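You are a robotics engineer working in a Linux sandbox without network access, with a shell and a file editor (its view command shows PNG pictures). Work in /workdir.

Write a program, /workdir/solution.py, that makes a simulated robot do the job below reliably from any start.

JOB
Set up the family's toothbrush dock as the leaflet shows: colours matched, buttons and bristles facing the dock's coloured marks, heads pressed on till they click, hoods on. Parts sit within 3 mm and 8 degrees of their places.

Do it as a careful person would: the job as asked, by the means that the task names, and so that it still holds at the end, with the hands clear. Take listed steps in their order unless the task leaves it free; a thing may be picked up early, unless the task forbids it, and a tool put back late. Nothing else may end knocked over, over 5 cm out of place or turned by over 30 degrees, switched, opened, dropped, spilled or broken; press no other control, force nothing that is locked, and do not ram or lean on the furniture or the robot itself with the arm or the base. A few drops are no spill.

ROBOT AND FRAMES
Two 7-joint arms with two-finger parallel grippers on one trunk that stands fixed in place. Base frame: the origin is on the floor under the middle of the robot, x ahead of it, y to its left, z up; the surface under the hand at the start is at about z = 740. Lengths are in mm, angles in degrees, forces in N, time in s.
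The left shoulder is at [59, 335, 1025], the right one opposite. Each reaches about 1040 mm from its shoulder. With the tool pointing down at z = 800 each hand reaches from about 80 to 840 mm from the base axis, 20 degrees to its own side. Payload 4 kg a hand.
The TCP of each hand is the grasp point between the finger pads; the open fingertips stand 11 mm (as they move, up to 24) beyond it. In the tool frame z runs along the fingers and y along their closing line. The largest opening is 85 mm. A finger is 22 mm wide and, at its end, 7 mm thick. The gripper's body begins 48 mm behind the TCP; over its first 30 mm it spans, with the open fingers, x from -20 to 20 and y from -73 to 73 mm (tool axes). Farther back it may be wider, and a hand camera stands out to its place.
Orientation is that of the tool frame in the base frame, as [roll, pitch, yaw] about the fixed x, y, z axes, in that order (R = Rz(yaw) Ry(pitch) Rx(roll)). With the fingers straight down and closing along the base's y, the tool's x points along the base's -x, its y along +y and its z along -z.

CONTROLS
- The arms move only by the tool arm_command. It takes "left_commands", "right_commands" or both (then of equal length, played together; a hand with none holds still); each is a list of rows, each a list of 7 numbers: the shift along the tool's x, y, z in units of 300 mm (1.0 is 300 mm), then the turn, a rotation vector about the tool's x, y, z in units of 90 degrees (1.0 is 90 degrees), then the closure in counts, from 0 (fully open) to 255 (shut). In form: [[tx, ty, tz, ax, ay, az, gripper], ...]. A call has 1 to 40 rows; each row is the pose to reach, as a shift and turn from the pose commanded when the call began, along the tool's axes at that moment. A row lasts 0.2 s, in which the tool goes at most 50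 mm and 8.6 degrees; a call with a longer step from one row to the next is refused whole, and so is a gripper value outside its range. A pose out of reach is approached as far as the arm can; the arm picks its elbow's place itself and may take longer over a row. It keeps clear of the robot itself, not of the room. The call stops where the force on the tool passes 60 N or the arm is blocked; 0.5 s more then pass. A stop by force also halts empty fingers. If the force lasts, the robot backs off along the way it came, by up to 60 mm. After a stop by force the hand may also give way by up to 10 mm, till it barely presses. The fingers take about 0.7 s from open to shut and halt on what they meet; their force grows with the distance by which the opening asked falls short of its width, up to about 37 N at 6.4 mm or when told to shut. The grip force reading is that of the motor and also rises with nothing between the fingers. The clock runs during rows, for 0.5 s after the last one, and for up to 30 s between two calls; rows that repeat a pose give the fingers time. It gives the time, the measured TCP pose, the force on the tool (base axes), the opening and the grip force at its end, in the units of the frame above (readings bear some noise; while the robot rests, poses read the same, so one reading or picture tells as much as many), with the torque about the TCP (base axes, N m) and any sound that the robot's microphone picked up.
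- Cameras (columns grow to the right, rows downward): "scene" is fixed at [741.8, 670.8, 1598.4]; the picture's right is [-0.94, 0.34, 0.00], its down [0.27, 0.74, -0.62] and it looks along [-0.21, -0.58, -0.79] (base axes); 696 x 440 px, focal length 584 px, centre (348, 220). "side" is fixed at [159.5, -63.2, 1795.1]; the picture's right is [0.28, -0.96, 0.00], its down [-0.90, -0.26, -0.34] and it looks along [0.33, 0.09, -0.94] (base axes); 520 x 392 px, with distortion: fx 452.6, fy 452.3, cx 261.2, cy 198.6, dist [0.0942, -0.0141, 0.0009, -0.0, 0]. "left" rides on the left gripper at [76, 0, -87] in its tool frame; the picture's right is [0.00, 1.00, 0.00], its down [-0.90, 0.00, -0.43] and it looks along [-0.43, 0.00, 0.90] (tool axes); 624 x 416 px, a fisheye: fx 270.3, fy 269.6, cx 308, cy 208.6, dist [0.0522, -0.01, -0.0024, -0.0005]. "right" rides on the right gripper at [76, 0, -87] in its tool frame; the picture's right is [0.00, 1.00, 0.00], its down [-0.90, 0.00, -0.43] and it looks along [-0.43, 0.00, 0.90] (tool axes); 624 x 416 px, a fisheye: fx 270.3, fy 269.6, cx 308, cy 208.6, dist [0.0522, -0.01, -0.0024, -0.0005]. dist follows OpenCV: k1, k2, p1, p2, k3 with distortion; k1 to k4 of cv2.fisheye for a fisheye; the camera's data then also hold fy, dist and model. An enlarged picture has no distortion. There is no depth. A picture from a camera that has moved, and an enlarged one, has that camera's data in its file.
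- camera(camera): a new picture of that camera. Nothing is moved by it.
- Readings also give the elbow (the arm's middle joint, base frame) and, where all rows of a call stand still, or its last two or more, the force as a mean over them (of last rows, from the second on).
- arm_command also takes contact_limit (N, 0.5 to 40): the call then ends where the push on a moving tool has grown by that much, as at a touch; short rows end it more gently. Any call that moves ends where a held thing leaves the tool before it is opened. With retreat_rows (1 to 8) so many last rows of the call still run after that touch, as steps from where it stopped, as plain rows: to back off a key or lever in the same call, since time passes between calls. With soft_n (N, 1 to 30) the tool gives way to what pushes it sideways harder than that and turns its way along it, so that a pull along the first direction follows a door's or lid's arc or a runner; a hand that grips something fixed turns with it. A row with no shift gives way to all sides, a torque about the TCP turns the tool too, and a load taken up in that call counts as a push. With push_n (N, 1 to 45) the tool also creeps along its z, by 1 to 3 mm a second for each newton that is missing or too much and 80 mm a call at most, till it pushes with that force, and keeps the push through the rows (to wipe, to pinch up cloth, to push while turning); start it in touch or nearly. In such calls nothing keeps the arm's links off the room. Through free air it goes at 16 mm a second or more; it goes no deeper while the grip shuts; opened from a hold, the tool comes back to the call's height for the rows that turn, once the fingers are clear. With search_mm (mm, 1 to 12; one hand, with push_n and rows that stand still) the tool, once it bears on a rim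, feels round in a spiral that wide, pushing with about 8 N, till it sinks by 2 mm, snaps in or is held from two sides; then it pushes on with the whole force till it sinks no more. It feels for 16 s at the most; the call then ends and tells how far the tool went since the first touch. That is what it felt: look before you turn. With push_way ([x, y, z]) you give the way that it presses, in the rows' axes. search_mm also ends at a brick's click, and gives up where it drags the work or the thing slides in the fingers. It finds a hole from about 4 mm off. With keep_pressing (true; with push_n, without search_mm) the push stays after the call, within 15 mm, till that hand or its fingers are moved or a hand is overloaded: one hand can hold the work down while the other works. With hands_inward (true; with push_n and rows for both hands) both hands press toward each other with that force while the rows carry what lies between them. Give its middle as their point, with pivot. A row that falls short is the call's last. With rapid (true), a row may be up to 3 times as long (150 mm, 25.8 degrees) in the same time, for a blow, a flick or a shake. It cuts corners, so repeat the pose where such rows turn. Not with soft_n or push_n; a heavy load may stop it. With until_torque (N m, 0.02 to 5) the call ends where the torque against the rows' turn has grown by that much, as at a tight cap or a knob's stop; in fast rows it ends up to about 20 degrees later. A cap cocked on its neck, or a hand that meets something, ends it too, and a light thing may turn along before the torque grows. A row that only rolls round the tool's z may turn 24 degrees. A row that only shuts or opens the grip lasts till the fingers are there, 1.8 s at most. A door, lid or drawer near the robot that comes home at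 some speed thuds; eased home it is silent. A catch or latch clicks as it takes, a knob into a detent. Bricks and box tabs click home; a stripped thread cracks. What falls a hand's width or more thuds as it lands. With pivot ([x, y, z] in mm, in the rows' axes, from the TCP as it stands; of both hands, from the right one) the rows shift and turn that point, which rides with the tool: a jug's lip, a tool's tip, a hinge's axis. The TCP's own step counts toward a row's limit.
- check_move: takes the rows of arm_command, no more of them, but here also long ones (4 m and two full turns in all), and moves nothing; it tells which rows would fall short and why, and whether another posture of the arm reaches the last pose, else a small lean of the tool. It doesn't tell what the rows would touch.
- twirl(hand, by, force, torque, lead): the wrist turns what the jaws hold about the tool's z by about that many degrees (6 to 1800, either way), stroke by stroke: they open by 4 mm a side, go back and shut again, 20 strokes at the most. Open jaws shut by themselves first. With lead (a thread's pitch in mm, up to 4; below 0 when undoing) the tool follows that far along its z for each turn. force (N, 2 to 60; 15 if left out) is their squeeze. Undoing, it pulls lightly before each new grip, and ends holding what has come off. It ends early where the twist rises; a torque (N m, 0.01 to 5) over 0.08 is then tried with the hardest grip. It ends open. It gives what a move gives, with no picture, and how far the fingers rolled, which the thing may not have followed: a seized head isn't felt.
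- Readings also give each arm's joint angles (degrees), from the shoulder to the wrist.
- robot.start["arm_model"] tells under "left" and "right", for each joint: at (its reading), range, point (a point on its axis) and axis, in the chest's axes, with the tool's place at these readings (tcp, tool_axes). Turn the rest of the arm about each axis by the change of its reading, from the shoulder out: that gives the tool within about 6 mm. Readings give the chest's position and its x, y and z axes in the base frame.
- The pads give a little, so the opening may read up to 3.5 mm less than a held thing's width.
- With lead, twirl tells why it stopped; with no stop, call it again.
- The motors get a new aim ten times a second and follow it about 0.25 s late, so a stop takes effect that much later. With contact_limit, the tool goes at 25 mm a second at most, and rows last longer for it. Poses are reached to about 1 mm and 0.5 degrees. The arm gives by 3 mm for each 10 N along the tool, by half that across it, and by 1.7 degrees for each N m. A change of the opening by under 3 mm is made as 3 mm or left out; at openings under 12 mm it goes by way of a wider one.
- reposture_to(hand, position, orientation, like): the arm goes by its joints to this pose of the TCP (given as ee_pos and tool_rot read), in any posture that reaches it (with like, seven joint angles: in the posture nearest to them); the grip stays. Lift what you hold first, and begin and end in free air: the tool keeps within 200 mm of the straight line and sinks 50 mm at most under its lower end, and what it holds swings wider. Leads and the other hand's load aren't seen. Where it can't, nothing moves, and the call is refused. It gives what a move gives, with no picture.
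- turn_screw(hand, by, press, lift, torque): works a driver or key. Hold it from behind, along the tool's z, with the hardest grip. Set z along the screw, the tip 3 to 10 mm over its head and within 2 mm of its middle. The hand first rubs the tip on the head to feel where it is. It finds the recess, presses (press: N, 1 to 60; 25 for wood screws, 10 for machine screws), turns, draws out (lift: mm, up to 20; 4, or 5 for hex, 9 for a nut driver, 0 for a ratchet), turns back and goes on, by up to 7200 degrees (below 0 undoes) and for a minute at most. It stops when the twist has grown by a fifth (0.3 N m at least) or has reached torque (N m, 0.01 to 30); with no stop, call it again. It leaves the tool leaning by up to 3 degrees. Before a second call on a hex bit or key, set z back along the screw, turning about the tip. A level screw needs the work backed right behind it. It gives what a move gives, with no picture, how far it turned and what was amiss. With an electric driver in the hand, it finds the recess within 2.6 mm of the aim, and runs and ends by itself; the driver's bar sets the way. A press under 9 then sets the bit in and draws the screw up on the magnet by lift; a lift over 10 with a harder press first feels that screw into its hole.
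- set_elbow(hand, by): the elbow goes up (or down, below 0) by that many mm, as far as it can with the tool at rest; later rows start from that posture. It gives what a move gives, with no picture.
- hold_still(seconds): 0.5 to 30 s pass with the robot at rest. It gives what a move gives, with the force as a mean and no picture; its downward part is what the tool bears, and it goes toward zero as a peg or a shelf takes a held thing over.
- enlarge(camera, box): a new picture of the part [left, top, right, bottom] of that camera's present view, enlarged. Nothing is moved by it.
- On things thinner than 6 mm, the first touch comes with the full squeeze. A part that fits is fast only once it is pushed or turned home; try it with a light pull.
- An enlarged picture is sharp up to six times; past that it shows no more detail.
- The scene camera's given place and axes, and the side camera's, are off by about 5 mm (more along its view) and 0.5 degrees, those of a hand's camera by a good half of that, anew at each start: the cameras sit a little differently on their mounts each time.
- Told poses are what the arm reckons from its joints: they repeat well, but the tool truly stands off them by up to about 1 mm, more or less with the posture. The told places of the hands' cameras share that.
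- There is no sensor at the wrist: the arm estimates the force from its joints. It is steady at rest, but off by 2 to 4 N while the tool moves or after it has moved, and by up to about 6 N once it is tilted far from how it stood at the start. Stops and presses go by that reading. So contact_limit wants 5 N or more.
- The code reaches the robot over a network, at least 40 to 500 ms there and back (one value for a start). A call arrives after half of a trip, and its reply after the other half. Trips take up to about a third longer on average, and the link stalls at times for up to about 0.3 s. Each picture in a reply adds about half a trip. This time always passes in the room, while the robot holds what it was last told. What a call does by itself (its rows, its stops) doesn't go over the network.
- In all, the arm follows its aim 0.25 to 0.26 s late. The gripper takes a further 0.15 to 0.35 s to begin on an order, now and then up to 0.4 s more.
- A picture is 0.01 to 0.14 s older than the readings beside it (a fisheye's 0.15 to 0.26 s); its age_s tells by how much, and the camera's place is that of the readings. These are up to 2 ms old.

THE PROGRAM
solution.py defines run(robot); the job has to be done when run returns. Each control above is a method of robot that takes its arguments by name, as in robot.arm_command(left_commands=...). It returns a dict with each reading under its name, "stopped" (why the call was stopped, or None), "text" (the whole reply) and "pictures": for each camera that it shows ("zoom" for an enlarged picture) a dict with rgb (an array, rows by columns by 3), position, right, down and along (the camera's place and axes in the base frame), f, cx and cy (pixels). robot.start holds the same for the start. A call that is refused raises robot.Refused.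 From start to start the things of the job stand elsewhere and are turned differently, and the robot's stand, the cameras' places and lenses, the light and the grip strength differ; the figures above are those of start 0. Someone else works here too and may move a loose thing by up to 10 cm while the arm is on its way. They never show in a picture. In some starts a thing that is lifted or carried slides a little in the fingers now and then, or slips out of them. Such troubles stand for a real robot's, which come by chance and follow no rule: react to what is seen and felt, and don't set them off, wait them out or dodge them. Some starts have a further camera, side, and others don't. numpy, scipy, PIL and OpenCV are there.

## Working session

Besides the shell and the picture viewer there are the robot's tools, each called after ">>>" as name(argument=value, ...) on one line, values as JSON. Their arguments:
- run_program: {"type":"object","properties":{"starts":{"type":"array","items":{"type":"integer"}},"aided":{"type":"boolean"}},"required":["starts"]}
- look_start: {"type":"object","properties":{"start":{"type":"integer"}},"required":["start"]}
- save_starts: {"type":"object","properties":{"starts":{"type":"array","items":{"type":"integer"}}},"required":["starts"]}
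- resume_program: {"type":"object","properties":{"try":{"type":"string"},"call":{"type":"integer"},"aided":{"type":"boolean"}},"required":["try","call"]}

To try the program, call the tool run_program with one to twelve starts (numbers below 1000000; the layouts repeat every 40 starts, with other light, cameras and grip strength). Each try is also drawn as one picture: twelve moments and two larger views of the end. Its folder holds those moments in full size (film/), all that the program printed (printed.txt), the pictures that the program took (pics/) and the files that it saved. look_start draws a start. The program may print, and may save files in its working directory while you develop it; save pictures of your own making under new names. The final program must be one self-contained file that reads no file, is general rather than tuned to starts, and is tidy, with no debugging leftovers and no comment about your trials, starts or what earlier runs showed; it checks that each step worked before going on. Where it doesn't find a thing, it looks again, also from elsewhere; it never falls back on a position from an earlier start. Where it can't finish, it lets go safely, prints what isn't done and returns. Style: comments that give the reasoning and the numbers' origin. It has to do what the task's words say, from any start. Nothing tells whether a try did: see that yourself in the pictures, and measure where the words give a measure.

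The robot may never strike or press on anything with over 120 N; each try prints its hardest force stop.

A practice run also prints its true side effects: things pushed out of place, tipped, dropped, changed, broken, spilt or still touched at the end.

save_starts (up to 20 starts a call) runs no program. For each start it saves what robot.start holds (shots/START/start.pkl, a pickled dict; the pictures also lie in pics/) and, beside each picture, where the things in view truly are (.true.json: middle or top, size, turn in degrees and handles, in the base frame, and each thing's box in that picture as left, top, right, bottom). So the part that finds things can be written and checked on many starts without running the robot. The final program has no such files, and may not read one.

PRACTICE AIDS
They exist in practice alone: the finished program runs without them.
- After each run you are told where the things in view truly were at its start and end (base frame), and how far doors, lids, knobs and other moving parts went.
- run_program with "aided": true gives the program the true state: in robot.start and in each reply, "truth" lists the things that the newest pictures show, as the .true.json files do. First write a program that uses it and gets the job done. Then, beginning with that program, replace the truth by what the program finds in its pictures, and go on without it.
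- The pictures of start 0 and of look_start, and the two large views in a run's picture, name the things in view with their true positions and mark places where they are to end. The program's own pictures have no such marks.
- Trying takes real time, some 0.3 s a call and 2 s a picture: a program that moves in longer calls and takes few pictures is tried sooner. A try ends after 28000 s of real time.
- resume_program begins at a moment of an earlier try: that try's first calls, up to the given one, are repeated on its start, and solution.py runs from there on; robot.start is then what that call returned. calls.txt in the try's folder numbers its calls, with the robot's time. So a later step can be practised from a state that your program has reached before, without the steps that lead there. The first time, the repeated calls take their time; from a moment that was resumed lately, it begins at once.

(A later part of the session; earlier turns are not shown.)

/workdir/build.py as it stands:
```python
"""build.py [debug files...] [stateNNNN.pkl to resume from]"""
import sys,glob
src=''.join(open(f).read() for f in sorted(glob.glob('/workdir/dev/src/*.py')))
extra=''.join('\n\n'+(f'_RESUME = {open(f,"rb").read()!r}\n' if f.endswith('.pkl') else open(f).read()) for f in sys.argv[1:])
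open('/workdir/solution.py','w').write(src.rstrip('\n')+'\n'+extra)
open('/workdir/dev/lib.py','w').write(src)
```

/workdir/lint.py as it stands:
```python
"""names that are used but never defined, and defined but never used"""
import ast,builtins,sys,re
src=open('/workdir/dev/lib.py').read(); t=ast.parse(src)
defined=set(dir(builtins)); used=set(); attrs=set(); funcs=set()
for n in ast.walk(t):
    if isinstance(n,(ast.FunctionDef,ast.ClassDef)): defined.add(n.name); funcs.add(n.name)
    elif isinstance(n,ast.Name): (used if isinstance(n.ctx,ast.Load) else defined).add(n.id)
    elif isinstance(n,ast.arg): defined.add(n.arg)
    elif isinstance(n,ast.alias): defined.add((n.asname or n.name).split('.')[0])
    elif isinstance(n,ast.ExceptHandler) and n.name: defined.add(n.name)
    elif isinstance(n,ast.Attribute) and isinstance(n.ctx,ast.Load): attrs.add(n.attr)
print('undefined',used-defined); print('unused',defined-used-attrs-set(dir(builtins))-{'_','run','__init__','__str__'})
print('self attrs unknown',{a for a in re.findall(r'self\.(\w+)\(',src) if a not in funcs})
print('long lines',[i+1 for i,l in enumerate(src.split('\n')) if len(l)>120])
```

>>> run_program(starts=[50,41,44,52,55,57], aided=true)

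```text
start 50: the program ran to its end; ended at 1153 s after 635 calls; force stops 0; side effects: none; picture: runs/032_start50/film.png
truly, at the start (base frame, mm): toothbrush dock middle [678.0, 204.0, 757.0], turned 38.0 degrees; rinsing beaker middle [716.0, -107.0, 780.0], turned -6.0 degrees; teal toothbrush handle middle [761.0, 434.0, 825.0], turned -70.0 degrees; teal collar ring middle [658.0, -49.0, 744.0], turned 144.0 degrees; bristle hood middle [586.0, -56.0, 754.0], turned 51.0 degrees; pink toothbrush handle middle [590.0, 511.0, 825.0], turned -110.0 degrees; pink collar ring middle [709.0, 20.0, 744.0], turned 155.0 degrees; bristle hood middle [598.0, -95.0, 754.0], turned 81.0 degrees; yellow toothbrush handle middle [694.0, 376.0, 825.0], turned -12.0 degrees; yellow collar ring middle [448.0, 499.0, 744.0], turned 71.0 degrees; bristle hood middle [545.0, 24.0, 754.0], turned 165.0 degrees; red toothbrush handle middle [433.0, 290.0, 825.0], turned -109.0 degrees; red collar ring middle [468.0, 341.0, 744.0], turned -73.0 degrees; bristle hood middle [516.0, -324.0, 754.0], turned -59.0 degrees; toothbrush head middle [453.0, -51.0, 793.0], turned -73.0 degrees; toothbrush head middle [468.0, -98.0, 793.0], turned -73.0 degrees
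truly, at the end (base frame, mm): toothbrush dock middle [678.0, 204.0, 757.0], turned 38.0 degrees; rinsing beaker middle [771.0, 276.0, 802.0], turned 76.0 degrees; teal toothbrush handle middle [571.0, 121.0, 833.0], turned 38.0 degrees; teal collar ring middle [571.0, 122.0, 893.0], turned 92.0 degrees; bristle hood middle [622.0, 154.0, 961.0], turned 37.0 degrees; pink toothbrush handle middle [619.0, 158.0, 833.0], turned 38.0 degrees; pink collar ring middle [619.0, 158.0, 893.0], turned -169.0 degrees; bristle hood middle [669.0, 191.0, 961.0], turned -143.0 degrees; yellow toothbrush handle middle [666.0, 195.0, 833.0], turned 38.0 degrees; yellow collar ring middle [666.0, 195.0, 893.0], turned -102.0 degrees; bristle hood middle [717.0, 227.0, 961.0], turned 38.0 degrees; red toothbrush handle middle [714.0, 231.0, 833.0], turned 38.0 degrees; red collar ring middle [713.0, 231.0, 893.0], turned -10.0 degrees; bristle hood middle [573.0, 118.0, 962.0], turned 37.0 degrees; toothbrush head middle [715.0, 229.0, 935.0], turned 38.0 degrees; toothbrush head middle [668.0, 192.0, 935.0], turned 38.0 degrees
The dock is set up.

start 41: the program ran to its end; ended at 1362 s after 731 calls; force stops 0; side effects: none; picture: runs/032_start41/film.png
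truly, at the start (base frame, mm): toothbrush dock middle [636.0, -258.0, 757.0], turned 82.0 degrees; rinsing beaker middle [465.0, -502.0, 780.0], turned -174.0 degrees; teal toothbrush handle middle [684.0, 327.0, 825.0], turned -52.0 degrees; teal collar ring middle [467.0, 129.0, 744.0], turned -80.0 degrees; bristle hood middle [591.0, 73.0, 754.0], turned -60.0 degrees; pink toothbrush handle middle [426.0, 325.0, 825.0], turned -136.0 degrees; pink collar ring middle [342.0, -101.0, 744.0], turned 64.0 degrees; bristle hood middle [533.0, 117.0, 754.0], turned -8.0 degrees; yellow toothbrush handle middle [683.0, 133.0, 825.0], turned -6.0 degrees; yellow collar ring middle [601.0, -2.0, 744.0], turned 16.0 degrees; bristle hood middle [552.0, 6.0, 754.0], turned -96.0 degrees; red toothbrush handle middle [459.0, 260.0, 825.0], turned -80.0 degrees; red collar ring middle [529.0, -130.0, 744.0], turned -154.0 degrees; bristle hood middle [415.0, -155.0, 754.0], turned 63.0 degrees; toothbrush head middle [504.0, -274.0, 793.0], turned -98.0 degrees; toothbrush head middle [497.0, -324.0, 793.0], turned -98.0 degrees
truly, at the end (base frame, mm): toothbrush dock middle [636.0, -258.0, 757.0], turned 82.0 degrees; rinsing beaker middle [652.0, -141.0, 802.0], turned 88.0 degrees; teal toothbrush handle middle [617.0, -392.0, 833.0], turned 82.0 degrees; teal collar ring middle [617.0, -391.0, 893.0], turned 2.0 degrees; bristle hood middle [629.0, -334.0, 961.0], turned -98.0 degrees; pink toothbrush handle middle [626.0, -332.0, 833.0], turned 81.0 degrees; pink collar ring middle [626.0, -332.0, 893.0], turned -10.0 degrees; bristle hood middle [648.0, -214.0, 962.0], turned -98.0 degrees; yellow toothbrush handle middle [634.0, -272.0, 833.0], turned 84.0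 degrees; yellow collar ring middle [634.0, -273.0, 893.0], turned 82.0 degrees; bristle hood middle [639.0, -273.0, 961.0], turned -98.0 degrees; red toothbrush handle middle [643.0, -213.0, 833.0], turned 82.0 degrees; red collar ring middle [643.0, -213.0, 893.0], turned 46.0 degrees; bristle hood middle [621.0, -392.0, 961.0], turned 82.0 degrees; toothbrush head middle [628.0, -333.0, 935.0], turned 81.0 degrees; toothbrush head middle [619.0, -392.0, 935.0], turned 81.0 degrees
Setback: the pink collar ring slipped out of the fingers.
The dock is set up.

start 44: the program ran to its end; ended at 1446 s after 818 calls; force stops 0; side effects: none; picture: runs/032_start44/film.png
truly, at the start (base frame, mm): toothbrush dock middle [607.0, 118.0, 757.0], turned -89.0 degrees; rinsing beaker middle [742.0, 115.0, 780.0], turned 44.0 degrees; teal toothbrush handle middle [682.0, 335.0, 825.0], turned -91.0 degrees; teal collar ring middle [388.0, -77.0, 744.0], turned -152.0 degrees; bristle hood middle [522.0, 77.0, 754.0], turned 18.0 degrees; pink toothbrush handle middle [635.0, 443.0, 825.0], turned -147.0 degrees; pink collar ring middle [405.0, 210.0, 744.0], turned -67.0 degrees; bristle hood middle [693.0, -58.0, 754.0], turned 172.0 degrees; yellow toothbrush handle middle [473.0, 267.0, 825.0], turned -43.0 degrees; yellow collar ring middle [475.0, -22.0, 744.0], turned 15.0 degrees; bristle hood middle [655.0, -161.0, 754.0], turned -19.0 degrees; red toothbrush handle middle [570.0, 350.0, 825.0], turned -112.0 degrees; red collar ring middle [530.0, 141.0, 744.0], turned 39.0 degrees; bristle hood middle [601.0, -171.0, 754.0], turned 34.0 degrees; toothbrush head middle [518.0, -148.0, 793.0], turned -104.0 degrees; toothbrush head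 middle [506.0, -196.0, 793.0], turned -104.0 degrees
truly, at the end (base frame, mm): toothbrush dock middle [607.0, 118.0, 757.0], turned -89.0 degrees; rinsing beaker middle [608.0, 1.0, 802.0], turned -45.0 degrees; teal toothbrush handle middle [605.0, 254.0, 833.0], turned -89.0 degrees; teal collar ring middle [605.0, 254.0, 893.0], turned 118.0 degrees; bristle hood middle [602.0, 133.0, 961.0], turned 91.0 degrees; pink toothbrush handle middle [606.0, 194.0, 833.0], turned -90.0 degrees; pink collar ring middle [606.0, 194.0, 893.0], turned -157.0 degrees; bristle hood middle [601.0, 253.0, 961.0], turned 93.0 degrees; yellow toothbrush handle middle [607.0, 133.0, 833.0], turned -88.0 degrees; yellow collar ring middle [607.0, 133.0, 893.0], turned -28.0 degrees; bristle hood middle [601.0, 193.0, 961.0], turned 91.0 degrees; red toothbrush handle middle [608.0, 74.0, 833.0], turned -87.0 degrees; red collar ring middle [608.0, 74.0, 893.0], turned 25.0 degrees; bristle hood middle [603.0, 73.0, 961.0], turned 91.0 degrees; toothbrush head middle [603.0, 254.0, 935.0], turned -89.0 degrees; toothbrush head middle [604.0, 194.0, 935.0], turned -89.0 degrees
The dock is set up.

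start 52: the program ran to its end; ended at 1085 s after 638 calls; force stops 0; side effects: none; picture: runs/032_start52/film.png
truly, at the start (base frame, mm): toothbrush dock middle [635.0, -98.0, 757.0], turned -81.0 degrees; rinsing beaker middle [777.0, -37.0, 780.0], turned 178.0 degrees; teal toothbrush handle middle [793.0, 165.0, 825.0], turned -37.0 degrees; teal collar ring middle [529.0, -35.0, 744.0], turned 45.0 degrees; bristle hood middle [633.0, 107.0, 754.0], turned 102.0 degrees; pink toothbrush handle middle [603.0, 245.0, 825.0], turned -94.0 degrees; pink collar ring middle [493.0, 285.0, 744.0], turned 57.0 degrees; bristle hood middle [524.0, 115.0, 754.0], turned -54.0 degrees; yellow toothbrush handle middle [698.0, 132.0, 825.0], turned -18.0 degrees; yellow collar ring middle [531.0, -99.0, 744.0], turned -31.0 degrees; bristle hood middle [407.0, -138.0, 754.0], turned 175.0 degrees; red toothbrush handle middle [643.0, 151.0, 825.0], turned -94.0 degrees; red collar ring middle [508.0, 21.0, 744.0], turned -27.0 degrees; bristle hood middle [447.0, -1.0, 754.0], turned -42.0 degrees; toothbrush head middle [428.0, -281.0, 793.0], turned -70.0 degrees; toothbrush head middle [445.0, -328.0, 793.0], turned -70.0 degrees
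truly, at the end (base frame, mm): toothbrush dock middle [635.0, -98.0, 757.0], turned -81.0 degrees; rinsing beaker middle [654.0, -215.0, 802.0], turned 113.0 degrees; teal toothbrush handle middle [613.0, 36.0, 833.0], turned -80.0 degrees; teal collar ring middle [613.0, 36.0, 893.0], turned 114.0 degrees; bristle hood middle [628.0, -83.0, 961.0], turned 100.0 degrees; pink toothbrush handle middle [623.0, -24.0, 833.0], turned -81.0 degrees; pink collar ring middle [623.0, -24.0, 893.0], turned -70.0 degrees; bristle hood middle [609.0, 35.0, 961.0], turned -80.0 degrees; yellow toothbrush handle middle [633.0, -83.0, 833.0], turned -81.0 degrees; yellow collar ring middle [633.0, -83.0, 893.0], turned -112.0 degrees; bristle hood middle [637.0, -143.0, 961.0], turned 102.0 degrees; red toothbrush handle middle [642.0, -142.0, 833.0], turned -81.0 degrees; red collar ring middle [642.0, -142.0, 893.0], turned -107.0 degrees; bristle hood middle [618.0, -25.0, 961.0], turned -80.0 degrees; toothbrush head middle [639.0, -142.0, 935.0], turned -80.0 degrees; toothbrush head middle [630.0, -83.0, 935.0], turned -81.0 degrees
Setback: the yellow collar ring isn't where it was.
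The dock is set up.

start 55: the program ran to its end; ended at 1284 s after 663 calls; force stops 0; side effects: none; picture: runs/032_start55/film.png
truly, at the start (base frame, mm): toothbrush dock middle [639.0, 136.0, 757.0], turned -94.0 degrees; rinsing beaker middle [681.0, -110.0, 780.0], turned 47.0 degrees; teal toothbrush handle middle [626.0, 489.0, 825.0], turned -50.0 degrees; teal collar ring middle [454.0, 66.0, 744.0], turned 110.0 degrees; bristle hood middle [378.0, 281.0, 754.0], turned 27.0 degrees; pink toothbrush handle middle [427.0, 388.0, 825.0], turned -150.0 degrees; pink collar ring middle [355.0, 14.0, 744.0], turned 40.0 degrees; bristle hood middle [488.0, 173.0, 754.0], turned -127.0 degrees; yellow toothbrush handle middle [518.0, 331.0, 825.0], turned -7.0 degrees; yellow collar ring middle [553.0, 51.0, 744.0], turned -162.0 degrees; bristle hood middle [523.0, 241.0, 754.0], turned 144.0 degrees; red toothbrush handle middle [432.0, 268.0, 825.0], turned -98.0 degrees; red collar ring middle [406.0, 206.0, 744.0], turned -148.0 degrees; bristle hood middle [392.0, -106.0, 754.0], turned -114.0 degrees; toothbrush head middle [563.0, -137.0, 793.0], turned -115.0 degrees; toothbrush head middle [542.0, -183.0, 793.0], turned -115.0 degrees
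truly, at the end (base frame, mm): toothbrush dock middle [639.0, 136.0, 757.0], turned -94.0 degrees; rinsing beaker middle [631.0, 18.0, 802.0], turned 17.0 degrees; teal toothbrush handle middle [648.0, 271.0, 833.0], turned -94.0 degrees; teal collar ring middle [648.0, 271.0, 893.0], turned 17.0 degrees; bristle hood middle [644.0, 271.0, 961.0], turned -92.0 degrees; pink toothbrush handle middle [644.0, 210.0, 833.0], turned -94.0 degrees; pink collar ring middle [644.0, 211.0, 893.0], turned -53.0 degrees; bristle hood middle [640.0, 211.0, 961.0], turned 87.0 degrees; yellow toothbrush handle middle [640.0, 151.0, 833.0], turned -94.0 degrees; yellow collar ring middle [641.0, 151.0, 893.0], turned 105.0 degrees; bristle hood middle [636.0, 151.0, 961.0], turned 88.0 degrees; red toothbrush handle middle [637.0, 91.0, 833.0], turned -94.0 degrees; red collar ring middle [637.0, 91.0, 893.0], turned 120.0 degrees; bristle hood middle [632.0, 90.0, 961.0], turned -91.0 degrees; toothbrush head middle [642.0, 211.0, 935.0], turned -93.0 degrees; toothbrush head middle [634.0, 91.0, 935.0], turned -92.0 degrees
Setback: the beaker isn't where it was.
The dock is set up.

start 57: the program ran to its end; ended at 1363 s after 676 calls; force stops 0; side effects: none; picture: runs/032_start57/film.png
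truly, at the start (base frame, mm): toothbrush dock middle [523.0, 147.0, 757.0], turned 31.0 degrees; rinsing beaker middle [551.0, -27.0, 780.0], turned -36.0 degrees; teal toothbrush handle middle [687.0, 393.0, 825.0], turned -76.0 degrees; teal collar ring middle [593.0, 461.0, 744.0], turned -5.0 degrees; bristle hood middle [344.0, -128.0, 754.0], turned 5.0 degrees; pink toothbrush handle middle [345.0, 450.0, 825.0], turned -120.0 degrees; pink collar ring middle [415.0, -20.0, 744.0], turned -118.0 degrees; bristle hood middle [534.0, -168.0, 754.0], turned -80.0 degrees; yellow toothbrush handle middle [585.0, 372.0, 825.0], turned -24.0 degrees; yellow collar ring middle [587.0, 312.0, 744.0], turned -73.0 degrees; bristle hood middle [318.0, 106.0, 754.0], turned 63.0 degrees; red toothbrush handle middle [434.0, 347.0, 825.0], turned -69.0 degrees; red collar ring middle [492.0, 415.0, 744.0], turned 7.0 degrees; bristle hood middle [314.0, -175.0, 754.0], turned 100.0 degrees; toothbrush head middle [403.0, -110.0, 793.0], turned -79.0 degrees; toothbrush head middle [412.0, -160.0, 793.0], turned -79.0 degrees
truly, at the end (base frame, mm): toothbrush dock middle [523.0, 147.0, 757.0], turned 31.0 degrees; rinsing beaker middle [624.0, 207.0, 802.0], turned -6.0 degrees; teal toothbrush handle middle [407.0, 79.0, 833.0], turned 31.0 degrees; teal collar ring middle [407.0, 79.0, 893.0], turned 146.0 degrees; bristle hood middle [513.0, 135.0, 961.0], turned -150.0 degrees; pink toothbrush handle middle [459.0, 109.0, 833.0], turned 31.0 degrees; pink collar ring middle [458.0, 110.0, 893.0], turned 108.0 degrees; bristle hood middle [564.0, 166.0, 962.0], turned 29.0 degrees; yellow toothbrush handle middle [511.0, 140.0, 833.0], turned 30.0 degrees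; yellow collar ring middle [511.0, 139.0, 893.0], turned 106.0 degrees; bristle hood middle [461.0, 105.0, 961.0], turned 31.0 degrees; red toothbrush handle middle [562.0, 171.0, 833.0], turned 30.0 degrees; red collar ring middle [562.0, 170.0, 893.0], turned 143.0 degrees; bristle hood middle [409.0, 74.0, 961.0], turned -149.0 degrees; toothbrush head middle [564.0, 168.0, 936.0], turned 29.0 degrees; toothbrush head middle [512.0, 137.0, 935.0], turned 30.0 degrees
Setback: the head slipped out of the fingers.
The dock is set up.
```

```bash
cd /workdir; ./sm 032_start44 032_start41 032_start57 032_start50 2>&1 | cut -c1-150 | head -50; for r in runs/03[12]*; do [ -f $r/log.txt ] && echo -n "${r#runs/}: comes_off $(grep -c ' comes_off (' $r/log.txt | tr -d '\n') snaps $(grep -c 'HEARD.*snap' $r/log.txt) top $(grep -c press_on_top $r/log.txt); "; done; echo; grep -h HEARD runs/03[12]*/log.txt | sed 's/.*HEARD//' | sort | uniq -c
```

```text
== 032_start44
!! the left hand can't get there #38
!! the left hand can't get there #41
!! SLID red handle by [-2.4 0. -0.1] tool [-1.2 2. -0.3] t1 #105
!! SLID pink handle by [-1.5 -1.7 0.2] tool [-0.4 2.3 -0.3] t1 #166
 SETDOWN (470 -12 740 y-0 l0) #257
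 SETDOWN (611 -273 740 y-45 l0) #289
!! SLID pink collar ring by [ 1.2 -1.9 0.5] tool [ 1.7 1.5 -0.2] t0 #335
 SETDOWN (611 -273 740 y-75 l0) #376
 SETDOWN (470 0 740 y60 l0) #740
!! SLID hood by [-1.4 1.6 1.7] tool [-1.2 -0.8 -2.3] t1 #742
END calls 818
END calls 818 real 1304
== 032_start41
 SETDOWN (449 -0 740 y165 l0) #162
 SETDOWN (449 0 740 y15 l0) #215
!! SLID teal handle by [ 0.6 0.5 -2.4] tool [-0.1 -0. 2.5] t0 #236
!! the pink collar ring slipped out of the fingers #315
 suspects [(0.56, [563, -350, 740])]
 FOUND pink collar ring (563.2 -349.7 740.4 y-0.3 l0)
 DRAG pink collar ring n64 [ 563.1 -349.8 744.4] [17. 17.3 8. ] #358
 suspects [(0.67, [514, -162, 740])]
 FOUND pink collar ring (514.4 -162.1 739.7 y-3 l0)
!! SLID head by [ 0. 0.6 -2.8] tool [-1.5 0.1 2.4] t0 #555
END calls 731
END calls 731 real 1257
== 032_start57
!! SLID beaker by [ 0.3 1.1 -2.6] tool [-0. -0.6 2.8] t4 #69
!! SLID pink handle by [-0.4 -0.6 -2.5] tool [-1.1 -0.2 2.3] t0 #160
!! the head slipped out of the fingers #324
 suspects [(0.82, [531, -105, 740])]
 FOUND head (541.4 -72.6 746.5 y-106.2 l90.7)
 SETDOWN (599 -0 740 y105.4 l0) #476
END calls 676
END calls 676 real 1204
== 032_start50
!! SLID beaker by [-1.9 0.4 -1.8] tool [-2. -1.5 0.9] t0 #70
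!! SLID red handle by [-3.8 -0.9 -2.1] tool [-4.3 -0.6 0.7] t0 #100
!! SLID red handle by [-0.4 2.3 0.3] tool [ 1.6 -1.7 0.3] t0 #101
!! SLID yellow handle by [-1.4 2.5 -0.3] tool [ 0.3 -2.9 0.4] t0 #135
!! SLID pink handle by [-3.1 -1.7 -1.3] tool [-3.7 -0.5 0. ] t0 #164
!! SLID pink handle by [-0.7 2.2 0.8] tool [ 2. -1.5 -0.1] t0 #165
!! SLID teal handle by [-2.9 0.8 0.4] tool [ 0.5 -3. -0.2] t0 #193
!! SLID red collar ring by [-3.1 1.4 -0.4] tool [-3.2 -1. -0.2] t0 #218
!! SLID yellow collar ring by [-0.8 -4.2 0.1] tool [-0.8 4.2 -0.3] t1 #243
!! SLID head by [-1.5 1.2 -1.2] tool [-2.2 0.4 0.5] t0 #327
!! SLID head by [-2.2 0.4 -1.2] tool [-1.8 1.5 0.8] t0 #372
!! SLID hood by [-1.8 -1.9 -0. ] tool [-0.7 2.6 -0.2] t1 #493
!! SLID hood by [-1.6 1.6 -1.4] tool [-1.4 -2. 1. ] t0 #522
!! SLID hood by [ 5.5 2.4 -12.9] tool [ 1. 1.4 14.2] t0 #577
031_start40: comes_off 0 snaps 4 top 0; 031_start43: comes_off 0 snaps 4 top 0; 031_start45: comes_off 0 snaps 4 top 0; 031_start48: comes_off 0 snaps 4 top 0; 031_start50: comes_off 0 snaps 0 top 0; 031_start62: comes_off 0 snaps 4 top 0; 031_start63: comes_off 0 snaps 4 top 0; 031_start64: comes_off 1 snaps 4 top 0; 032_start41: comes_off 0 snaps 4 top 0; 032_start44: comes_off 0 snaps 4 top 0; 032_start50: comes_off 0 snaps 4 top 0; 032_start52: comes_off 0 snaps 4 top 0; 032_start55: comes_off 0 snaps 4 top 0; 032_start57: comes_off 0 snaps 4 top 0; 
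     52  snap
      3  thud
```

```bash
cd /workdir && python3 build.py && python3 lint.py && md5sum solution.py && cp solution.py bak/solution_033.py && cp -r dev/src bak/src_033 && grep -n -i -E "trial|earlier run|debug|TODO|truth|pickle|open\(" solution.py
```

```text
undefined set()
unused set()
self attrs unknown set()
long lines []
1468a5940af25ffdcd48ab4a1d04d02d  solution.py
```

>>> run_program(starts=[26,27,28,29,30,31,32])

```text
start 26: the program ran to its end; ended at 1032 s after 608 calls; force stops 0; side effects: none; picture: runs/033_start26/film.png
truly, at the start (base frame, mm): toothbrush dock middle [577.0, -42.0, 757.0], turned -97.0 degrees; rinsing beaker middle [602.0, -350.0, 780.0], turned -119.0 degrees; teal toothbrush handle middle [659.0, 280.0, 825.0], turned -84.0 degrees; teal collar ring middle [449.0, 65.0, 744.0], turned 70.0 degrees; bristle hood middle [460.0, -142.0, 754.0], turned -168.0 degrees; pink toothbrush handle middle [588.0, 316.0, 825.0], turned -116.0 degrees; pink collar ring middle [727.0, 180.0, 744.0], turned 110.0 degrees; bristle hood middle [388.0, -426.0, 754.0], turned -24.0 degrees; yellow toothbrush handle middle [567.0, 239.0, 825.0], turned -58.0 degrees; yellow collar ring middle [622.0, 214.0, 744.0], turned -10.0 degrees; bristle hood middle [409.0, -190.0, 754.0], turned 18.0 degrees; red toothbrush handle middle [410.0, 171.0, 825.0], turned -85.0 degrees; red collar ring middle [488.0, 83.0, 744.0], turned 121.0 degrees; bristle hood middle [385.0, 33.0, 754.0], turned 138.0 degrees; toothbrush head middle [454.0, -281.0, 793.0], turned -73.0 degrees; toothbrush head middle [469.0, -329.0, 793.0], turned -73.0 degrees
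truly, at the end (base frame, mm): toothbrush dock middle [577.0, -42.0, 757.0], turned -97.0 degrees; rinsing beaker middle [562.0, -159.0, 802.0], turned 144.0 degrees; teal toothbrush handle middle [594.0, 92.0, 833.0], turned -97.0 degrees; teal collar ring middle [594.0, 92.0, 893.0], turned -28.0 degrees; bristle hood middle [574.0, -27.0, 961.0], turned -96.0 degrees; pink toothbrush handle middle [587.0, 32.0, 833.0], turned -97.0 degrees; pink collar ring middle [587.0, 33.0, 893.0], turned 12.0 degrees; bristle hood middle [567.0, -87.0, 961.0], turned 83.0 degrees; yellow toothbrush handle middle [580.0, -28.0, 833.0], turned -97.0 degrees; yellow collar ring middle [580.0, -27.0, 893.0], turned -107.0 degrees; bristle hood middle [589.0, 92.0, 961.0], turned -96.0 degrees; red toothbrush handle middle [572.0, -88.0, 833.0], turned -97.0 degrees; red collar ring middle [572.0, -87.0, 893.0], turned 24.0 degrees; bristle hood middle [582.0, 34.0, 961.0], turned 84.0 degrees; toothbrush head middle [591.0, 92.0, 935.0], turned -97.0 degrees; toothbrush head middle [569.0, -87.0, 935.0], turned -98.0 degrees
The dock is set up.

start 27: the program ran to its end; ended at 1293 s after 657 calls; force stops 0; side effects: none; picture: runs/033_start27/film.png
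truly, at the start (base frame, mm): toothbrush dock middle [696.0, 153.0, 757.0], turned 169.0 degrees; rinsing beaker middle [407.0, -23.0, 780.0], turned 176.0 degrees; teal toothbrush handle middle [591.0, 442.0, 825.0], turned -75.0 degrees; teal collar ring middle [550.0, -49.0, 744.0], turned -43.0 degrees; bristle hood middle [631.0, -70.0, 754.0], turned -140.0 degrees; pink toothbrush handle middle [432.0, 444.0, 825.0], turned -116.0 degrees; pink collar ring middle [412.0, 163.0, 744.0], turned 87.0 degrees; bristle hood middle [428.0, 268.0, 754.0], turned 73.0 degrees; yellow toothbrush handle middle [641.0, 353.0, 825.0], turned -8.0 degrees; yellow collar ring middle [560.0, 351.0, 744.0], turned 62.0 degrees; bristle hood middle [692.0, -194.0, 754.0], turned 154.0 degrees; red toothbrush handle middle [474.0, 324.0, 825.0], turned -66.0 degrees; red collar ring middle [404.0, -164.0, 744.0], turned 66.0 degrees; bristle hood middle [489.0, 32.0, 754.0], turned 124.0 degrees; toothbrush head middle [527.0, -125.0, 793.0], turned -115.0 degrees; toothbrush head middle [506.0, -171.0, 793.0], turned -115.0 degrees
truly, at the end (base frame, mm): toothbrush dock middle [696.0, 153.0, 757.0], turned 169.0 degrees; rinsing beaker middle [580.0, 176.0, 802.0], turned 105.0 degrees; teal toothbrush handle middle [829.0, 126.0, 833.0], turned 169.0 degrees; teal collar ring middle [829.0, 126.0, 893.0], turned 52.0 degrees; bristle hood middle [770.0, 142.0, 961.0], turned 168.0 degrees; pink toothbrush handle middle [770.0, 138.0, 833.0], turned 169.0 degrees; pink collar ring middle [770.0, 138.0, 893.0], turned -179.0 degrees; bristle hood middle [830.0, 131.0, 961.0], turned -12.0 degrees; yellow toothbrush handle middle [712.0, 150.0, 833.0], turned 168.0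 degrees; yellow collar ring middle [712.0, 150.0, 893.0], turned -55.0 degrees; bristle hood middle [653.0, 166.0, 961.0], turned 168.0 degrees; red toothbrush handle middle [653.0, 162.0, 833.0], turned 168.0 degrees; red collar ring middle [653.0, 162.0, 893.0], turned 114.0 degrees; bristle hood middle [712.0, 154.0, 961.0], turned 168.0 degrees; toothbrush head middle [770.0, 140.0, 935.0], turned 168.0 degrees; toothbrush head middle [653.0, 164.0, 935.0], turned 168.0 degrees
The dock is set up.

start 28: the program ran to its end; ended at 1179 s after 646 calls; force stops 0; side effects: none; picture: runs/033_start28/film.png
truly, at the start (base frame, mm): toothbrush dock middle [640.0, 130.0, 757.0], turned 176.0 degrees; rinsing beaker middle [655.0, 18.0, 780.0], turned 73.0 degrees; teal toothbrush handle middle [765.0, 327.0, 825.0], turned -82.0 degrees; teal collar ring middle [817.0, 295.0, 744.0], turned 129.0 degrees; bristle hood middle [584.0, -3.0, 754.0], turned -155.0 degrees; pink toothbrush handle middle [540.0, 313.0, 825.0], turned -103.0 degrees; pink collar ring middle [460.0, -152.0, 744.0], turned 93.0 degrees; bristle hood middle [824.0, -50.0, 754.0], turned 76.0 degrees; yellow toothbrush handle middle [646.0, 264.0, 825.0], turned -65.0 degrees; yellow collar ring middle [638.0, 416.0, 744.0], turned 122.0 degrees; bristle hood middle [748.0, 46.0, 754.0], turned -131.0 degrees; red toothbrush handle middle [707.0, 356.0, 825.0], turned -114.0 degrees; red collar ring middle [497.0, -51.0, 744.0], turned -112.0 degrees; bristle hood middle [563.0, -131.0, 754.0], turned -113.0 degrees; toothbrush head middle [697.0, -85.0, 793.0], turned -95.0 degrees; toothbrush head middle [693.0, -134.0, 793.0], turned -95.0 degrees
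truly, at the end (base frame, mm): toothbrush dock middle [640.0, 130.0, 757.0], turned 176.0 degrees; rinsing beaker middle [522.0, 139.0, 802.0], turned 84.0 degrees; teal toothbrush handle middle [775.0, 121.0, 833.0], turned 177.0 degrees; teal collar ring middle [775.0, 121.0, 893.0], turned 67.0 degrees; bristle hood middle [775.0, 126.0, 961.0], turned 178.0 degrees; pink toothbrush handle middle [715.0, 125.0, 833.0], turned 176.0 degrees; pink collar ring middle [715.0, 126.0, 893.0], turned -166.0 degrees; bristle hood middle [655.0, 133.0, 961.0], turned 178.0 degrees; yellow toothbrush handle middle [656.0, 129.0, 833.0], turned 176.0 degrees; yellow collar ring middle [656.0, 129.0, 893.0], turned 13.0 degrees; bristle hood middle [596.0, 138.0, 961.0], turned 176.0 degrees; red toothbrush handle middle [596.0, 134.0, 833.0], turned 177.0 degrees; red collar ring middle [596.0, 134.0, 893.0], turned 124.0 degrees; bristle hood middle [715.0, 130.0, 962.0], turned -4.0 degrees; toothbrush head middle [775.0, 124.0, 935.0], turned 178.0 degrees; toothbrush head middle [715.0, 128.0, 936.0], turned 176.0 degrees
Setback: the hood isn't where it was.
The dock is set up.

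start 29: the program ran to its end; ended at 1418 s after 649 calls; force stops 0; side effects: none; picture: runs/033_start29/film.png
truly, at the start (base frame, mm): toothbrush dock middle [754.0, 97.0, 757.0], turned 178.0 degrees; rinsing beaker middle [743.0, -300.0, 780.0], turned -1.0 degrees; teal toothbrush handle middle [795.0, 410.0, 825.0], turned -95.0 degrees; teal collar ring middle [532.0, 140.0, 744.0], turned 69.0 degrees; bristle hood middle [658.0, 209.0, 754.0], turned 64.0 degrees; pink toothbrush handle middle [494.0, 288.0, 825.0], turned -159.0 degrees; pink collar ring middle [683.0, 458.0, 744.0], turned -34.0 degrees; bristle hood middle [667.0, -36.0, 754.0], turned 40.0 degrees; yellow toothbrush handle middle [664.0, 364.0, 825.0], turned -78.0 degrees; yellow collar ring middle [678.0, 266.0, 744.0], turned -176.0 degrees; bristle hood middle [537.0, -52.0, 754.0], turned -173.0 degrees; red toothbrush handle middle [543.0, 258.0, 825.0], turned -92.0 degrees; red collar ring middle [550.0, 76.0, 744.0], turned -11.0 degrees; bristle hood middle [839.0, -31.0, 754.0], turned -67.0 degrees; toothbrush head middle [619.0, -124.0, 793.0], turned -86.0 degrees; toothbrush head middle [622.0, -174.0, 793.0], turned -86.0 degrees
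truly, at the end (base frame, mm): toothbrush dock middle [754.0, 97.0, 757.0], turned 178.0 degrees; rinsing beaker middle [636.0, 100.0, 802.0], turned -3.0 degrees; teal toothbrush handle middle [890.0, 93.0, 833.0], turned 178.0 degrees; teal collar ring middle [890.0, 93.0, 893.0], turned -9.0 degrees; bristle hood middle [770.0, 100.0, 961.0], turned -180.0 degrees; pink toothbrush handle middle [830.0, 94.0, 833.0], turned 178.0 degrees; pink collar ring middle [830.0, 94.0, 893.0], turned -109.0 degrees; bristle hood middle [890.0, 97.0, 961.0], turned -3.0 degrees; yellow toothbrush handle middle [770.0, 96.0, 833.0], turned 179.0 degrees; yellow collar ring middle [770.0, 97.0, 893.0], turned 110.0 degrees; bristle hood middle [830.0, 99.0, 961.0], turned 178.0 degrees; red toothbrush handle middle [710.0, 98.0, 833.0], turned 179.0 degrees; red collar ring middle [710.0, 99.0, 893.0], turned -70.0 degrees; bristle hood middle [710.0, 104.0, 961.0], turned 178.0 degrees; toothbrush head middle [770.0, 99.0, 935.0], turned 180.0 degrees; toothbrush head middle [710.0, 101.0, 935.0], turned 178.0 degrees
The dock is set up.

start 30: the program ran to its end; ended at 1612 s after 895 calls; force stops 0; side effects: dock hood0 on the floor; picture: runs/033_start30/film.png
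truly, at the start (base frame, mm): toothbrush dock middle [635.0, -19.0, 757.0], turned 98.0 degrees; rinsing beaker middle [675.0, -475.0, 780.0], turned 127.0 degrees; teal toothbrush handle middle [776.0, 268.0, 825.0], turned -99.0 degrees; teal collar ring middle [445.0, -133.0, 744.0], turned 120.0 degrees; bristle hood middle [643.0, -272.0, 754.0], turned 13.0 degrees; pink toothbrush handle middle [658.0, 279.0, 825.0], turned -106.0 degrees; pink collar ring middle [419.0, 40.0, 744.0], turned 43.0 degrees; bristle hood middle [399.0, -339.0, 754.0], turned 141.0 degrees; yellow toothbrush handle middle [627.0, 195.0, 825.0], turned -15.0 degrees; yellow collar ring middle [496.0, 312.0, 744.0], turned 178.0 degrees; bristle hood middle [476.0, -85.0, 754.0], turned 178.0 degrees; red toothbrush handle middle [513.0, 155.0, 825.0], turned -77.0 degrees; red collar ring middle [529.0, -217.0, 744.0], turned -141.0 degrees; bristle hood middle [553.0, -255.0, 754.0], turned -85.0 degrees; toothbrush head middle [476.0, -350.0, 793.0], turned -53.0 degrees; toothbrush head middle [506.0, -390.0, 793.0], turned -53.0 degrees
truly, at the end (base frame, mm): toothbrush dock middle [635.0, -19.0, 757.0], turned 98.0 degrees; rinsing beaker middle [619.0, 98.0, 802.0], turned 105.0 degrees; teal toothbrush handle middle [652.0, -152.0, 833.0], turned 100.0 degrees; teal collar ring middle [653.0, -152.0, 893.0], turned -37.0 degrees; bristle hood middle [-251.0, 1099.0, 9.0], turned -87.0 degrees; pink toothbrush handle middle [645.0, -92.0, 833.0], turned 98.0 degrees; pink collar ring middle [645.0, -92.0, 893.0], turned 79.0 degrees; bristle hood middle [399.0, -339.0, 754.0], turned 141.0 degrees; yellow toothbrush handle middle [637.0, -34.0, 833.0], turned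 97.0 degrees; yellow collar ring middle [637.0, -33.0, 893.0], turned 53.0 degrees; bristle hood middle [475.0, -86.0, 754.0], turned 178.0 degrees; red toothbrush handle middle [629.0, 26.0, 833.0], turned 97.0 degrees; red collar ring middle [629.0, 26.0, 893.0], turned -43.0 degrees; bristle hood middle [553.0, -255.0, 754.0], turned -85.0 degrees; toothbrush head middle [655.0, -152.0, 935.0], turned 97.0 degrees; toothbrush head middle [648.0, -92.0, 936.0], turned 98.0 degrees
Setback: the pink collar ring slipped out of the fingers.
Setback: the hood slipped out of the fingers.
Setback: the hood is nowhere to be seen.
Setback: the hood is nowhere to be seen.
Setback: the hood is nowhere to be seen.
Setback: the hood is nowhere to be seen.
Setback: the hood is nowhere to be seen.
Setback: the hood is nowhere to be seen.
Setback: the hood is nowhere to be seen.
Setback: the hood is nowhere to be seen.
Setback: the hood is nowhere to be seen.
Not done: yellow's hood, red's hood, pink's hood, teal's hood.

start 31: the program ran to its end; ended at 1202 s after 679 calls; force stops 0; side effects: none; picture: runs/033_start31/film.png
truly, at the start (base frame, mm): toothbrush dock middle [523.0, 149.0, 757.0], turned 123.0 degrees; rinsing beaker middle [624.0, -257.0, 780.0], turned 66.0 degrees; teal toothbrush handle middle [692.0, 424.0, 825.0], turned -106.0 degrees; teal collar ring middle [684.0, 321.0, 744.0], turned 32.0 degrees; bristle hood middle [449.0, 407.0, 754.0], turned -90.0 degrees; pink toothbrush handle middle [367.0, 421.0, 825.0], turned -123.0 degrees; pink collar ring middle [728.0, 45.0, 744.0], turned -24.0 degrees; bristle hood middle [422.0, -139.0, 754.0], turned 92.0 degrees; yellow toothbrush handle middle [616.0, 402.0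, 825.0], turned -55.0 degrees; yellow collar ring middle [358.0, 129.0, 744.0], turned -104.0 degrees; bristle hood middle [736.0, -5.0, 754.0], turned -92.0 degrees; red toothbrush handle middle [455.0, 351.0, 825.0], turned -132.0 degrees; red collar ring middle [370.0, 309.0, 744.0], turned -13.0 degrees; bristle hood middle [364.0, -221.0, 754.0], turned 15.0 degrees; toothbrush head middle [527.0, -57.0, 793.0], turned -100.0 degrees; toothbrush head middle [518.0, -106.0, 793.0], turned -100.0 degrees
truly, at the end (base frame, mm): toothbrush dock middle [523.0, 149.0, 757.0], turned 123.0 degrees; rinsing beaker middle [459.0, 248.0, 802.0], turned 159.0 degrees; teal toothbrush handle middle [596.0, 35.0, 833.0], turned 122.0 degrees; teal collar ring middle [596.0, 35.0, 893.0], turned -54.0 degrees; bristle hood middle [569.0, 89.0, 961.0], turned 123.0 degrees; pink toothbrush handle middle [564.0, 86.0, 833.0], turned 124.0 degrees; pink collar ring middle [564.0, 86.0, 893.0], turned -96.0 degrees; bristle hood middle [600.0, 38.0, 961.0], turned 123.0 degrees; yellow toothbrush handle middle [532.0, 136.0, 833.0], turned 123.0 degrees; yellow collar ring middle [531.0, 137.0, 893.0], turned -161.0 degrees; bristle hood middle [503.0, 190.0, 961.0], turned -55.0 degrees; red toothbrush handle middle [499.0, 187.0, 833.0], turned 122.0 degrees; red collar ring middle [498.0, 188.0, 893.0], turned 155.0 degrees; bristle hood middle [535.0, 139.0, 961.0], turned 123.0 degrees; toothbrush head middle [598.0, 37.0, 935.0], turned 123.0 degrees; toothbrush head middle [566.0, 88.0, 935.0], turned 122.0 degrees
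Setback: no place to look from.
Setback: the teal collar ring isn't where it was.
The dock is set up.

start 32: the program ran to its end; ended at 1373 s after 669 calls; force stops 0; side effects: none; picture: runs/033_start32/film.png
truly, at the start (base frame, mm): toothbrush dock middle [721.0, -91.0, 757.0], turned 84.0 degrees; rinsing beaker middle [534.0, -450.0, 780.0], turned -16.0 degrees; teal toothbrush handle middle [718.0, 273.0, 825.0], turned -89.0 degrees; teal collar ring middle [496.0, -61.0, 744.0], turned 176.0 degrees; bristle hood middle [695.0, -291.0, 754.0], turned -18.0 degrees; pink toothbrush handle middle [634.0, 334.0, 825.0], turned -164.0 degrees; pink collar ring middle [748.0, 120.0, 744.0], turned 155.0 degrees; bristle hood middle [632.0, -157.0, 754.0], turned -96.0 degrees; yellow toothbrush handle middle [542.0, 131.0, 825.0], turned -51.0 degrees; yellow collar ring middle [581.0, 380.0, 744.0], turned 152.0 degrees; bristle hood middle [600.0, -225.0, 754.0], turned -86.0 degrees; red toothbrush handle middle [622.0, 126.0, 825.0], turned -109.0 degrees; red collar ring middle [482.0, 188.0, 744.0], turned -57.0 degrees; bristle hood middle [440.0, -305.0, 754.0], turned 176.0 degrees; toothbrush head middle [617.0, -334.0, 793.0], turned -88.0 degrees; toothbrush head middle [619.0, -384.0, 793.0], turned -88.0 degrees
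truly, at the end (base frame, mm): toothbrush dock middle [721.0, -91.0, 757.0], turned 84.0 degrees; rinsing beaker middle [732.0, 27.0, 802.0], turned -2.0 degrees; teal toothbrush handle middle [708.0, -225.0, 833.0], turned 85.0 degrees; teal collar ring middle [708.0, -224.0, 893.0], turned 80.0 degrees; bristle hood middle [718.0, -166.0, 961.0], turned -95.0 degrees; pink toothbrush handle middle [713.0, -166.0, 833.0], turned 84.0 degrees; pink collar ring middle [713.0, -165.0, 893.0], turned -151.0 degrees; bristle hood middle [730.0, -46.0, 961.0], turned -95.0 degrees; yellow toothbrush handle middle [720.0, -105.0, 833.0], turned 84.0 degrees; yellow collar ring middle [720.0, -105.0, 893.0], turned 177.0 degrees; bristle hood middle [712.0, -226.0, 961.0], turned -96.0 degrees; red toothbrush handle middle [725.0, -46.0, 833.0], turned 85.0 degrees; red collar ring middle [725.0, -46.0, 893.0], turned -137.0 degrees; bristle hood middle [724.0, -106.0, 961.0], turned 83.0 degrees; toothbrush head middle [710.0, -225.0, 935.0], turned 84.0 degrees; toothbrush head middle [716.0, -166.0, 935.0], turned 84.0 degrees
The dock is set up.
```

```bash
cd /workdir; ls runs/033_start30/film; ls runs/033_start30/pics/*.png | xargs -n1 basename | sed 's/.png//' | sort -n | tr '\n' ' ' | grep -o -E "(4[6-9]|5[0-9])[0-9]_[a-z]+" | tr '\n' ' '; echo; awk '$4=="camera"{print $1,$2}' runs/033_start30/calls.txt | sed -n 9,20p | tr '\n' ';'
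```

```text
00_0s.png
01_65s.png
02_100s.png
03_171s.png
04_247s.png
05_383s.png
06_531s.png
07_777s.png
08_911s.png
09_1126s.png
10_1315s.png
11_1612s.png
461_zoom 462_zoom 485_zoom 491_zoom 494_zoom 500_zoom 502_zoom 503_zoom 528_zoom 533_zoom 536_zoom 542_zoom 545_zoom 546_zoom 564_zoom 569_zoom 572_zoom 579_zoom 581_zoom 582_zoom 
314 641.9;317 646.7;320 650.8;565 1085.6;568 1090.5;571 1094.6;574 1099.0;577 1103.5;580 1107.2;583 1111.3;587 1117.7;590 1122.2;
```

View /workdir/runs/033_start30/film.png

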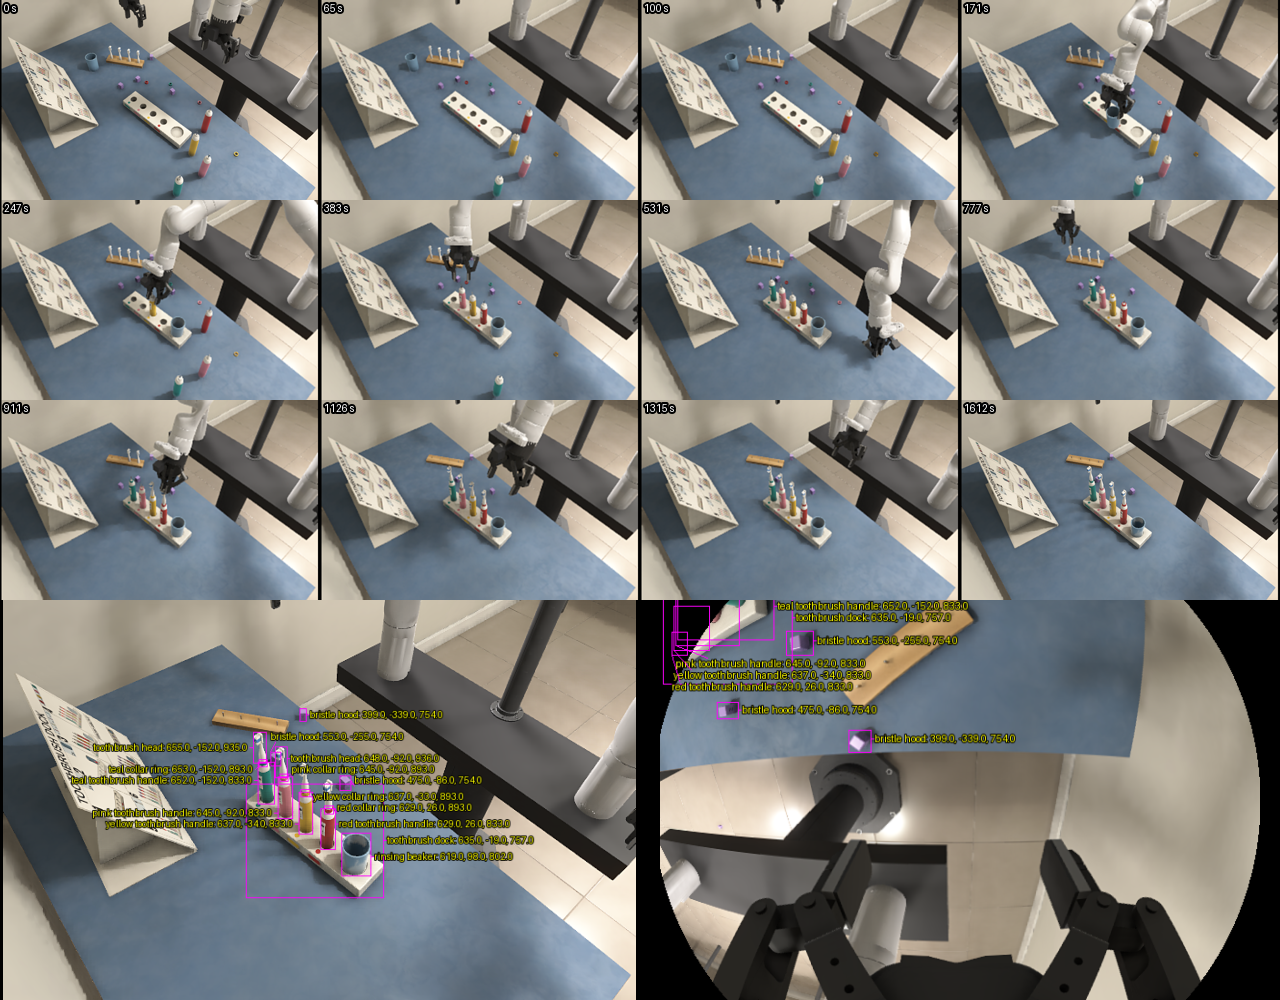

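```bash
cd /workdir; md5sum solution.py; ls runs | tail -12; ls runs/033_start30 | head -30; sed -n 540,580p runs/033_start30/calls.txt; tail -40 runs/033_start30/printed.txt
```

```text
1468a5940af25ffdcd48ab4a1d04d02d  solution.py
032_start44
032_start50
032_start52
032_start55
032_start57
033_start26
033_start27
033_start28
033_start29
033_start30
033_start31
033_start32
calls.txt
film
film.png
pics
printed.txt
solution.py
540 1038.7 s arm_command
541 1040.0 s arm_command
542 1041.9 s arm_command
543 1043.6 s arm_command
544 1044.1 s check_move
545 1048.2 s arm_command
546 1048.5 s enlarge
547 1049.3 s check_move
548 1049.6 s check_move
549 1057.7 s arm_command
550 1058.0 s enlarge
551 1059.2 s check_move
552 1059.5 s check_move
553 1062.0 s arm_command
554 1062.2 s enlarge
555 1065.1 s arm_command
556 1067.2 s arm_command
557 1067.5 s enlarge
558 1069.7 s arm_command
559 1070.8 s arm_command
560 1071.0 s check_move
561 1079.8 s arm_command
562 1081.6 s arm_command
563 1082.4 s check_move
564 1085.3 s arm_command
565 1085.6 s camera
566 1086.5 s check_move
567 1090.3 s arm_command
568 1090.5 s camera
569 1091.4 s check_move
570 1094.3 s arm_command
571 1094.6 s camera
572 1095.2 s check_move
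573 1098.8 s arm_command
574 1099.0 s camera
575 1099.3 s check_move
576 1103.3 s arm_command
577 1103.5 s camera
578 1103.8 s check_move
579 1107.0 s arm_command
580 1107.2 s camera
Setback: the pink collar ring slipped out of the fingers.
Setback: the hood slipped out of the fingers.
Setback: the hood is nowhere to be seen.
Setback: the hood is nowhere to be seen.
Setback: the hood is nowhere to be seen.
Setback: the hood is nowhere to be seen.
Setback: the hood is nowhere to be seen.
Setback: the hood is nowhere to be seen.
Setback: the hood is nowhere to be seen.
Setback: the hood is nowhere to be seen.
Setback: the hood is nowhere to be seen.
Not done: yellow's hood, red's hood, pink's hood, teal's hood.
```

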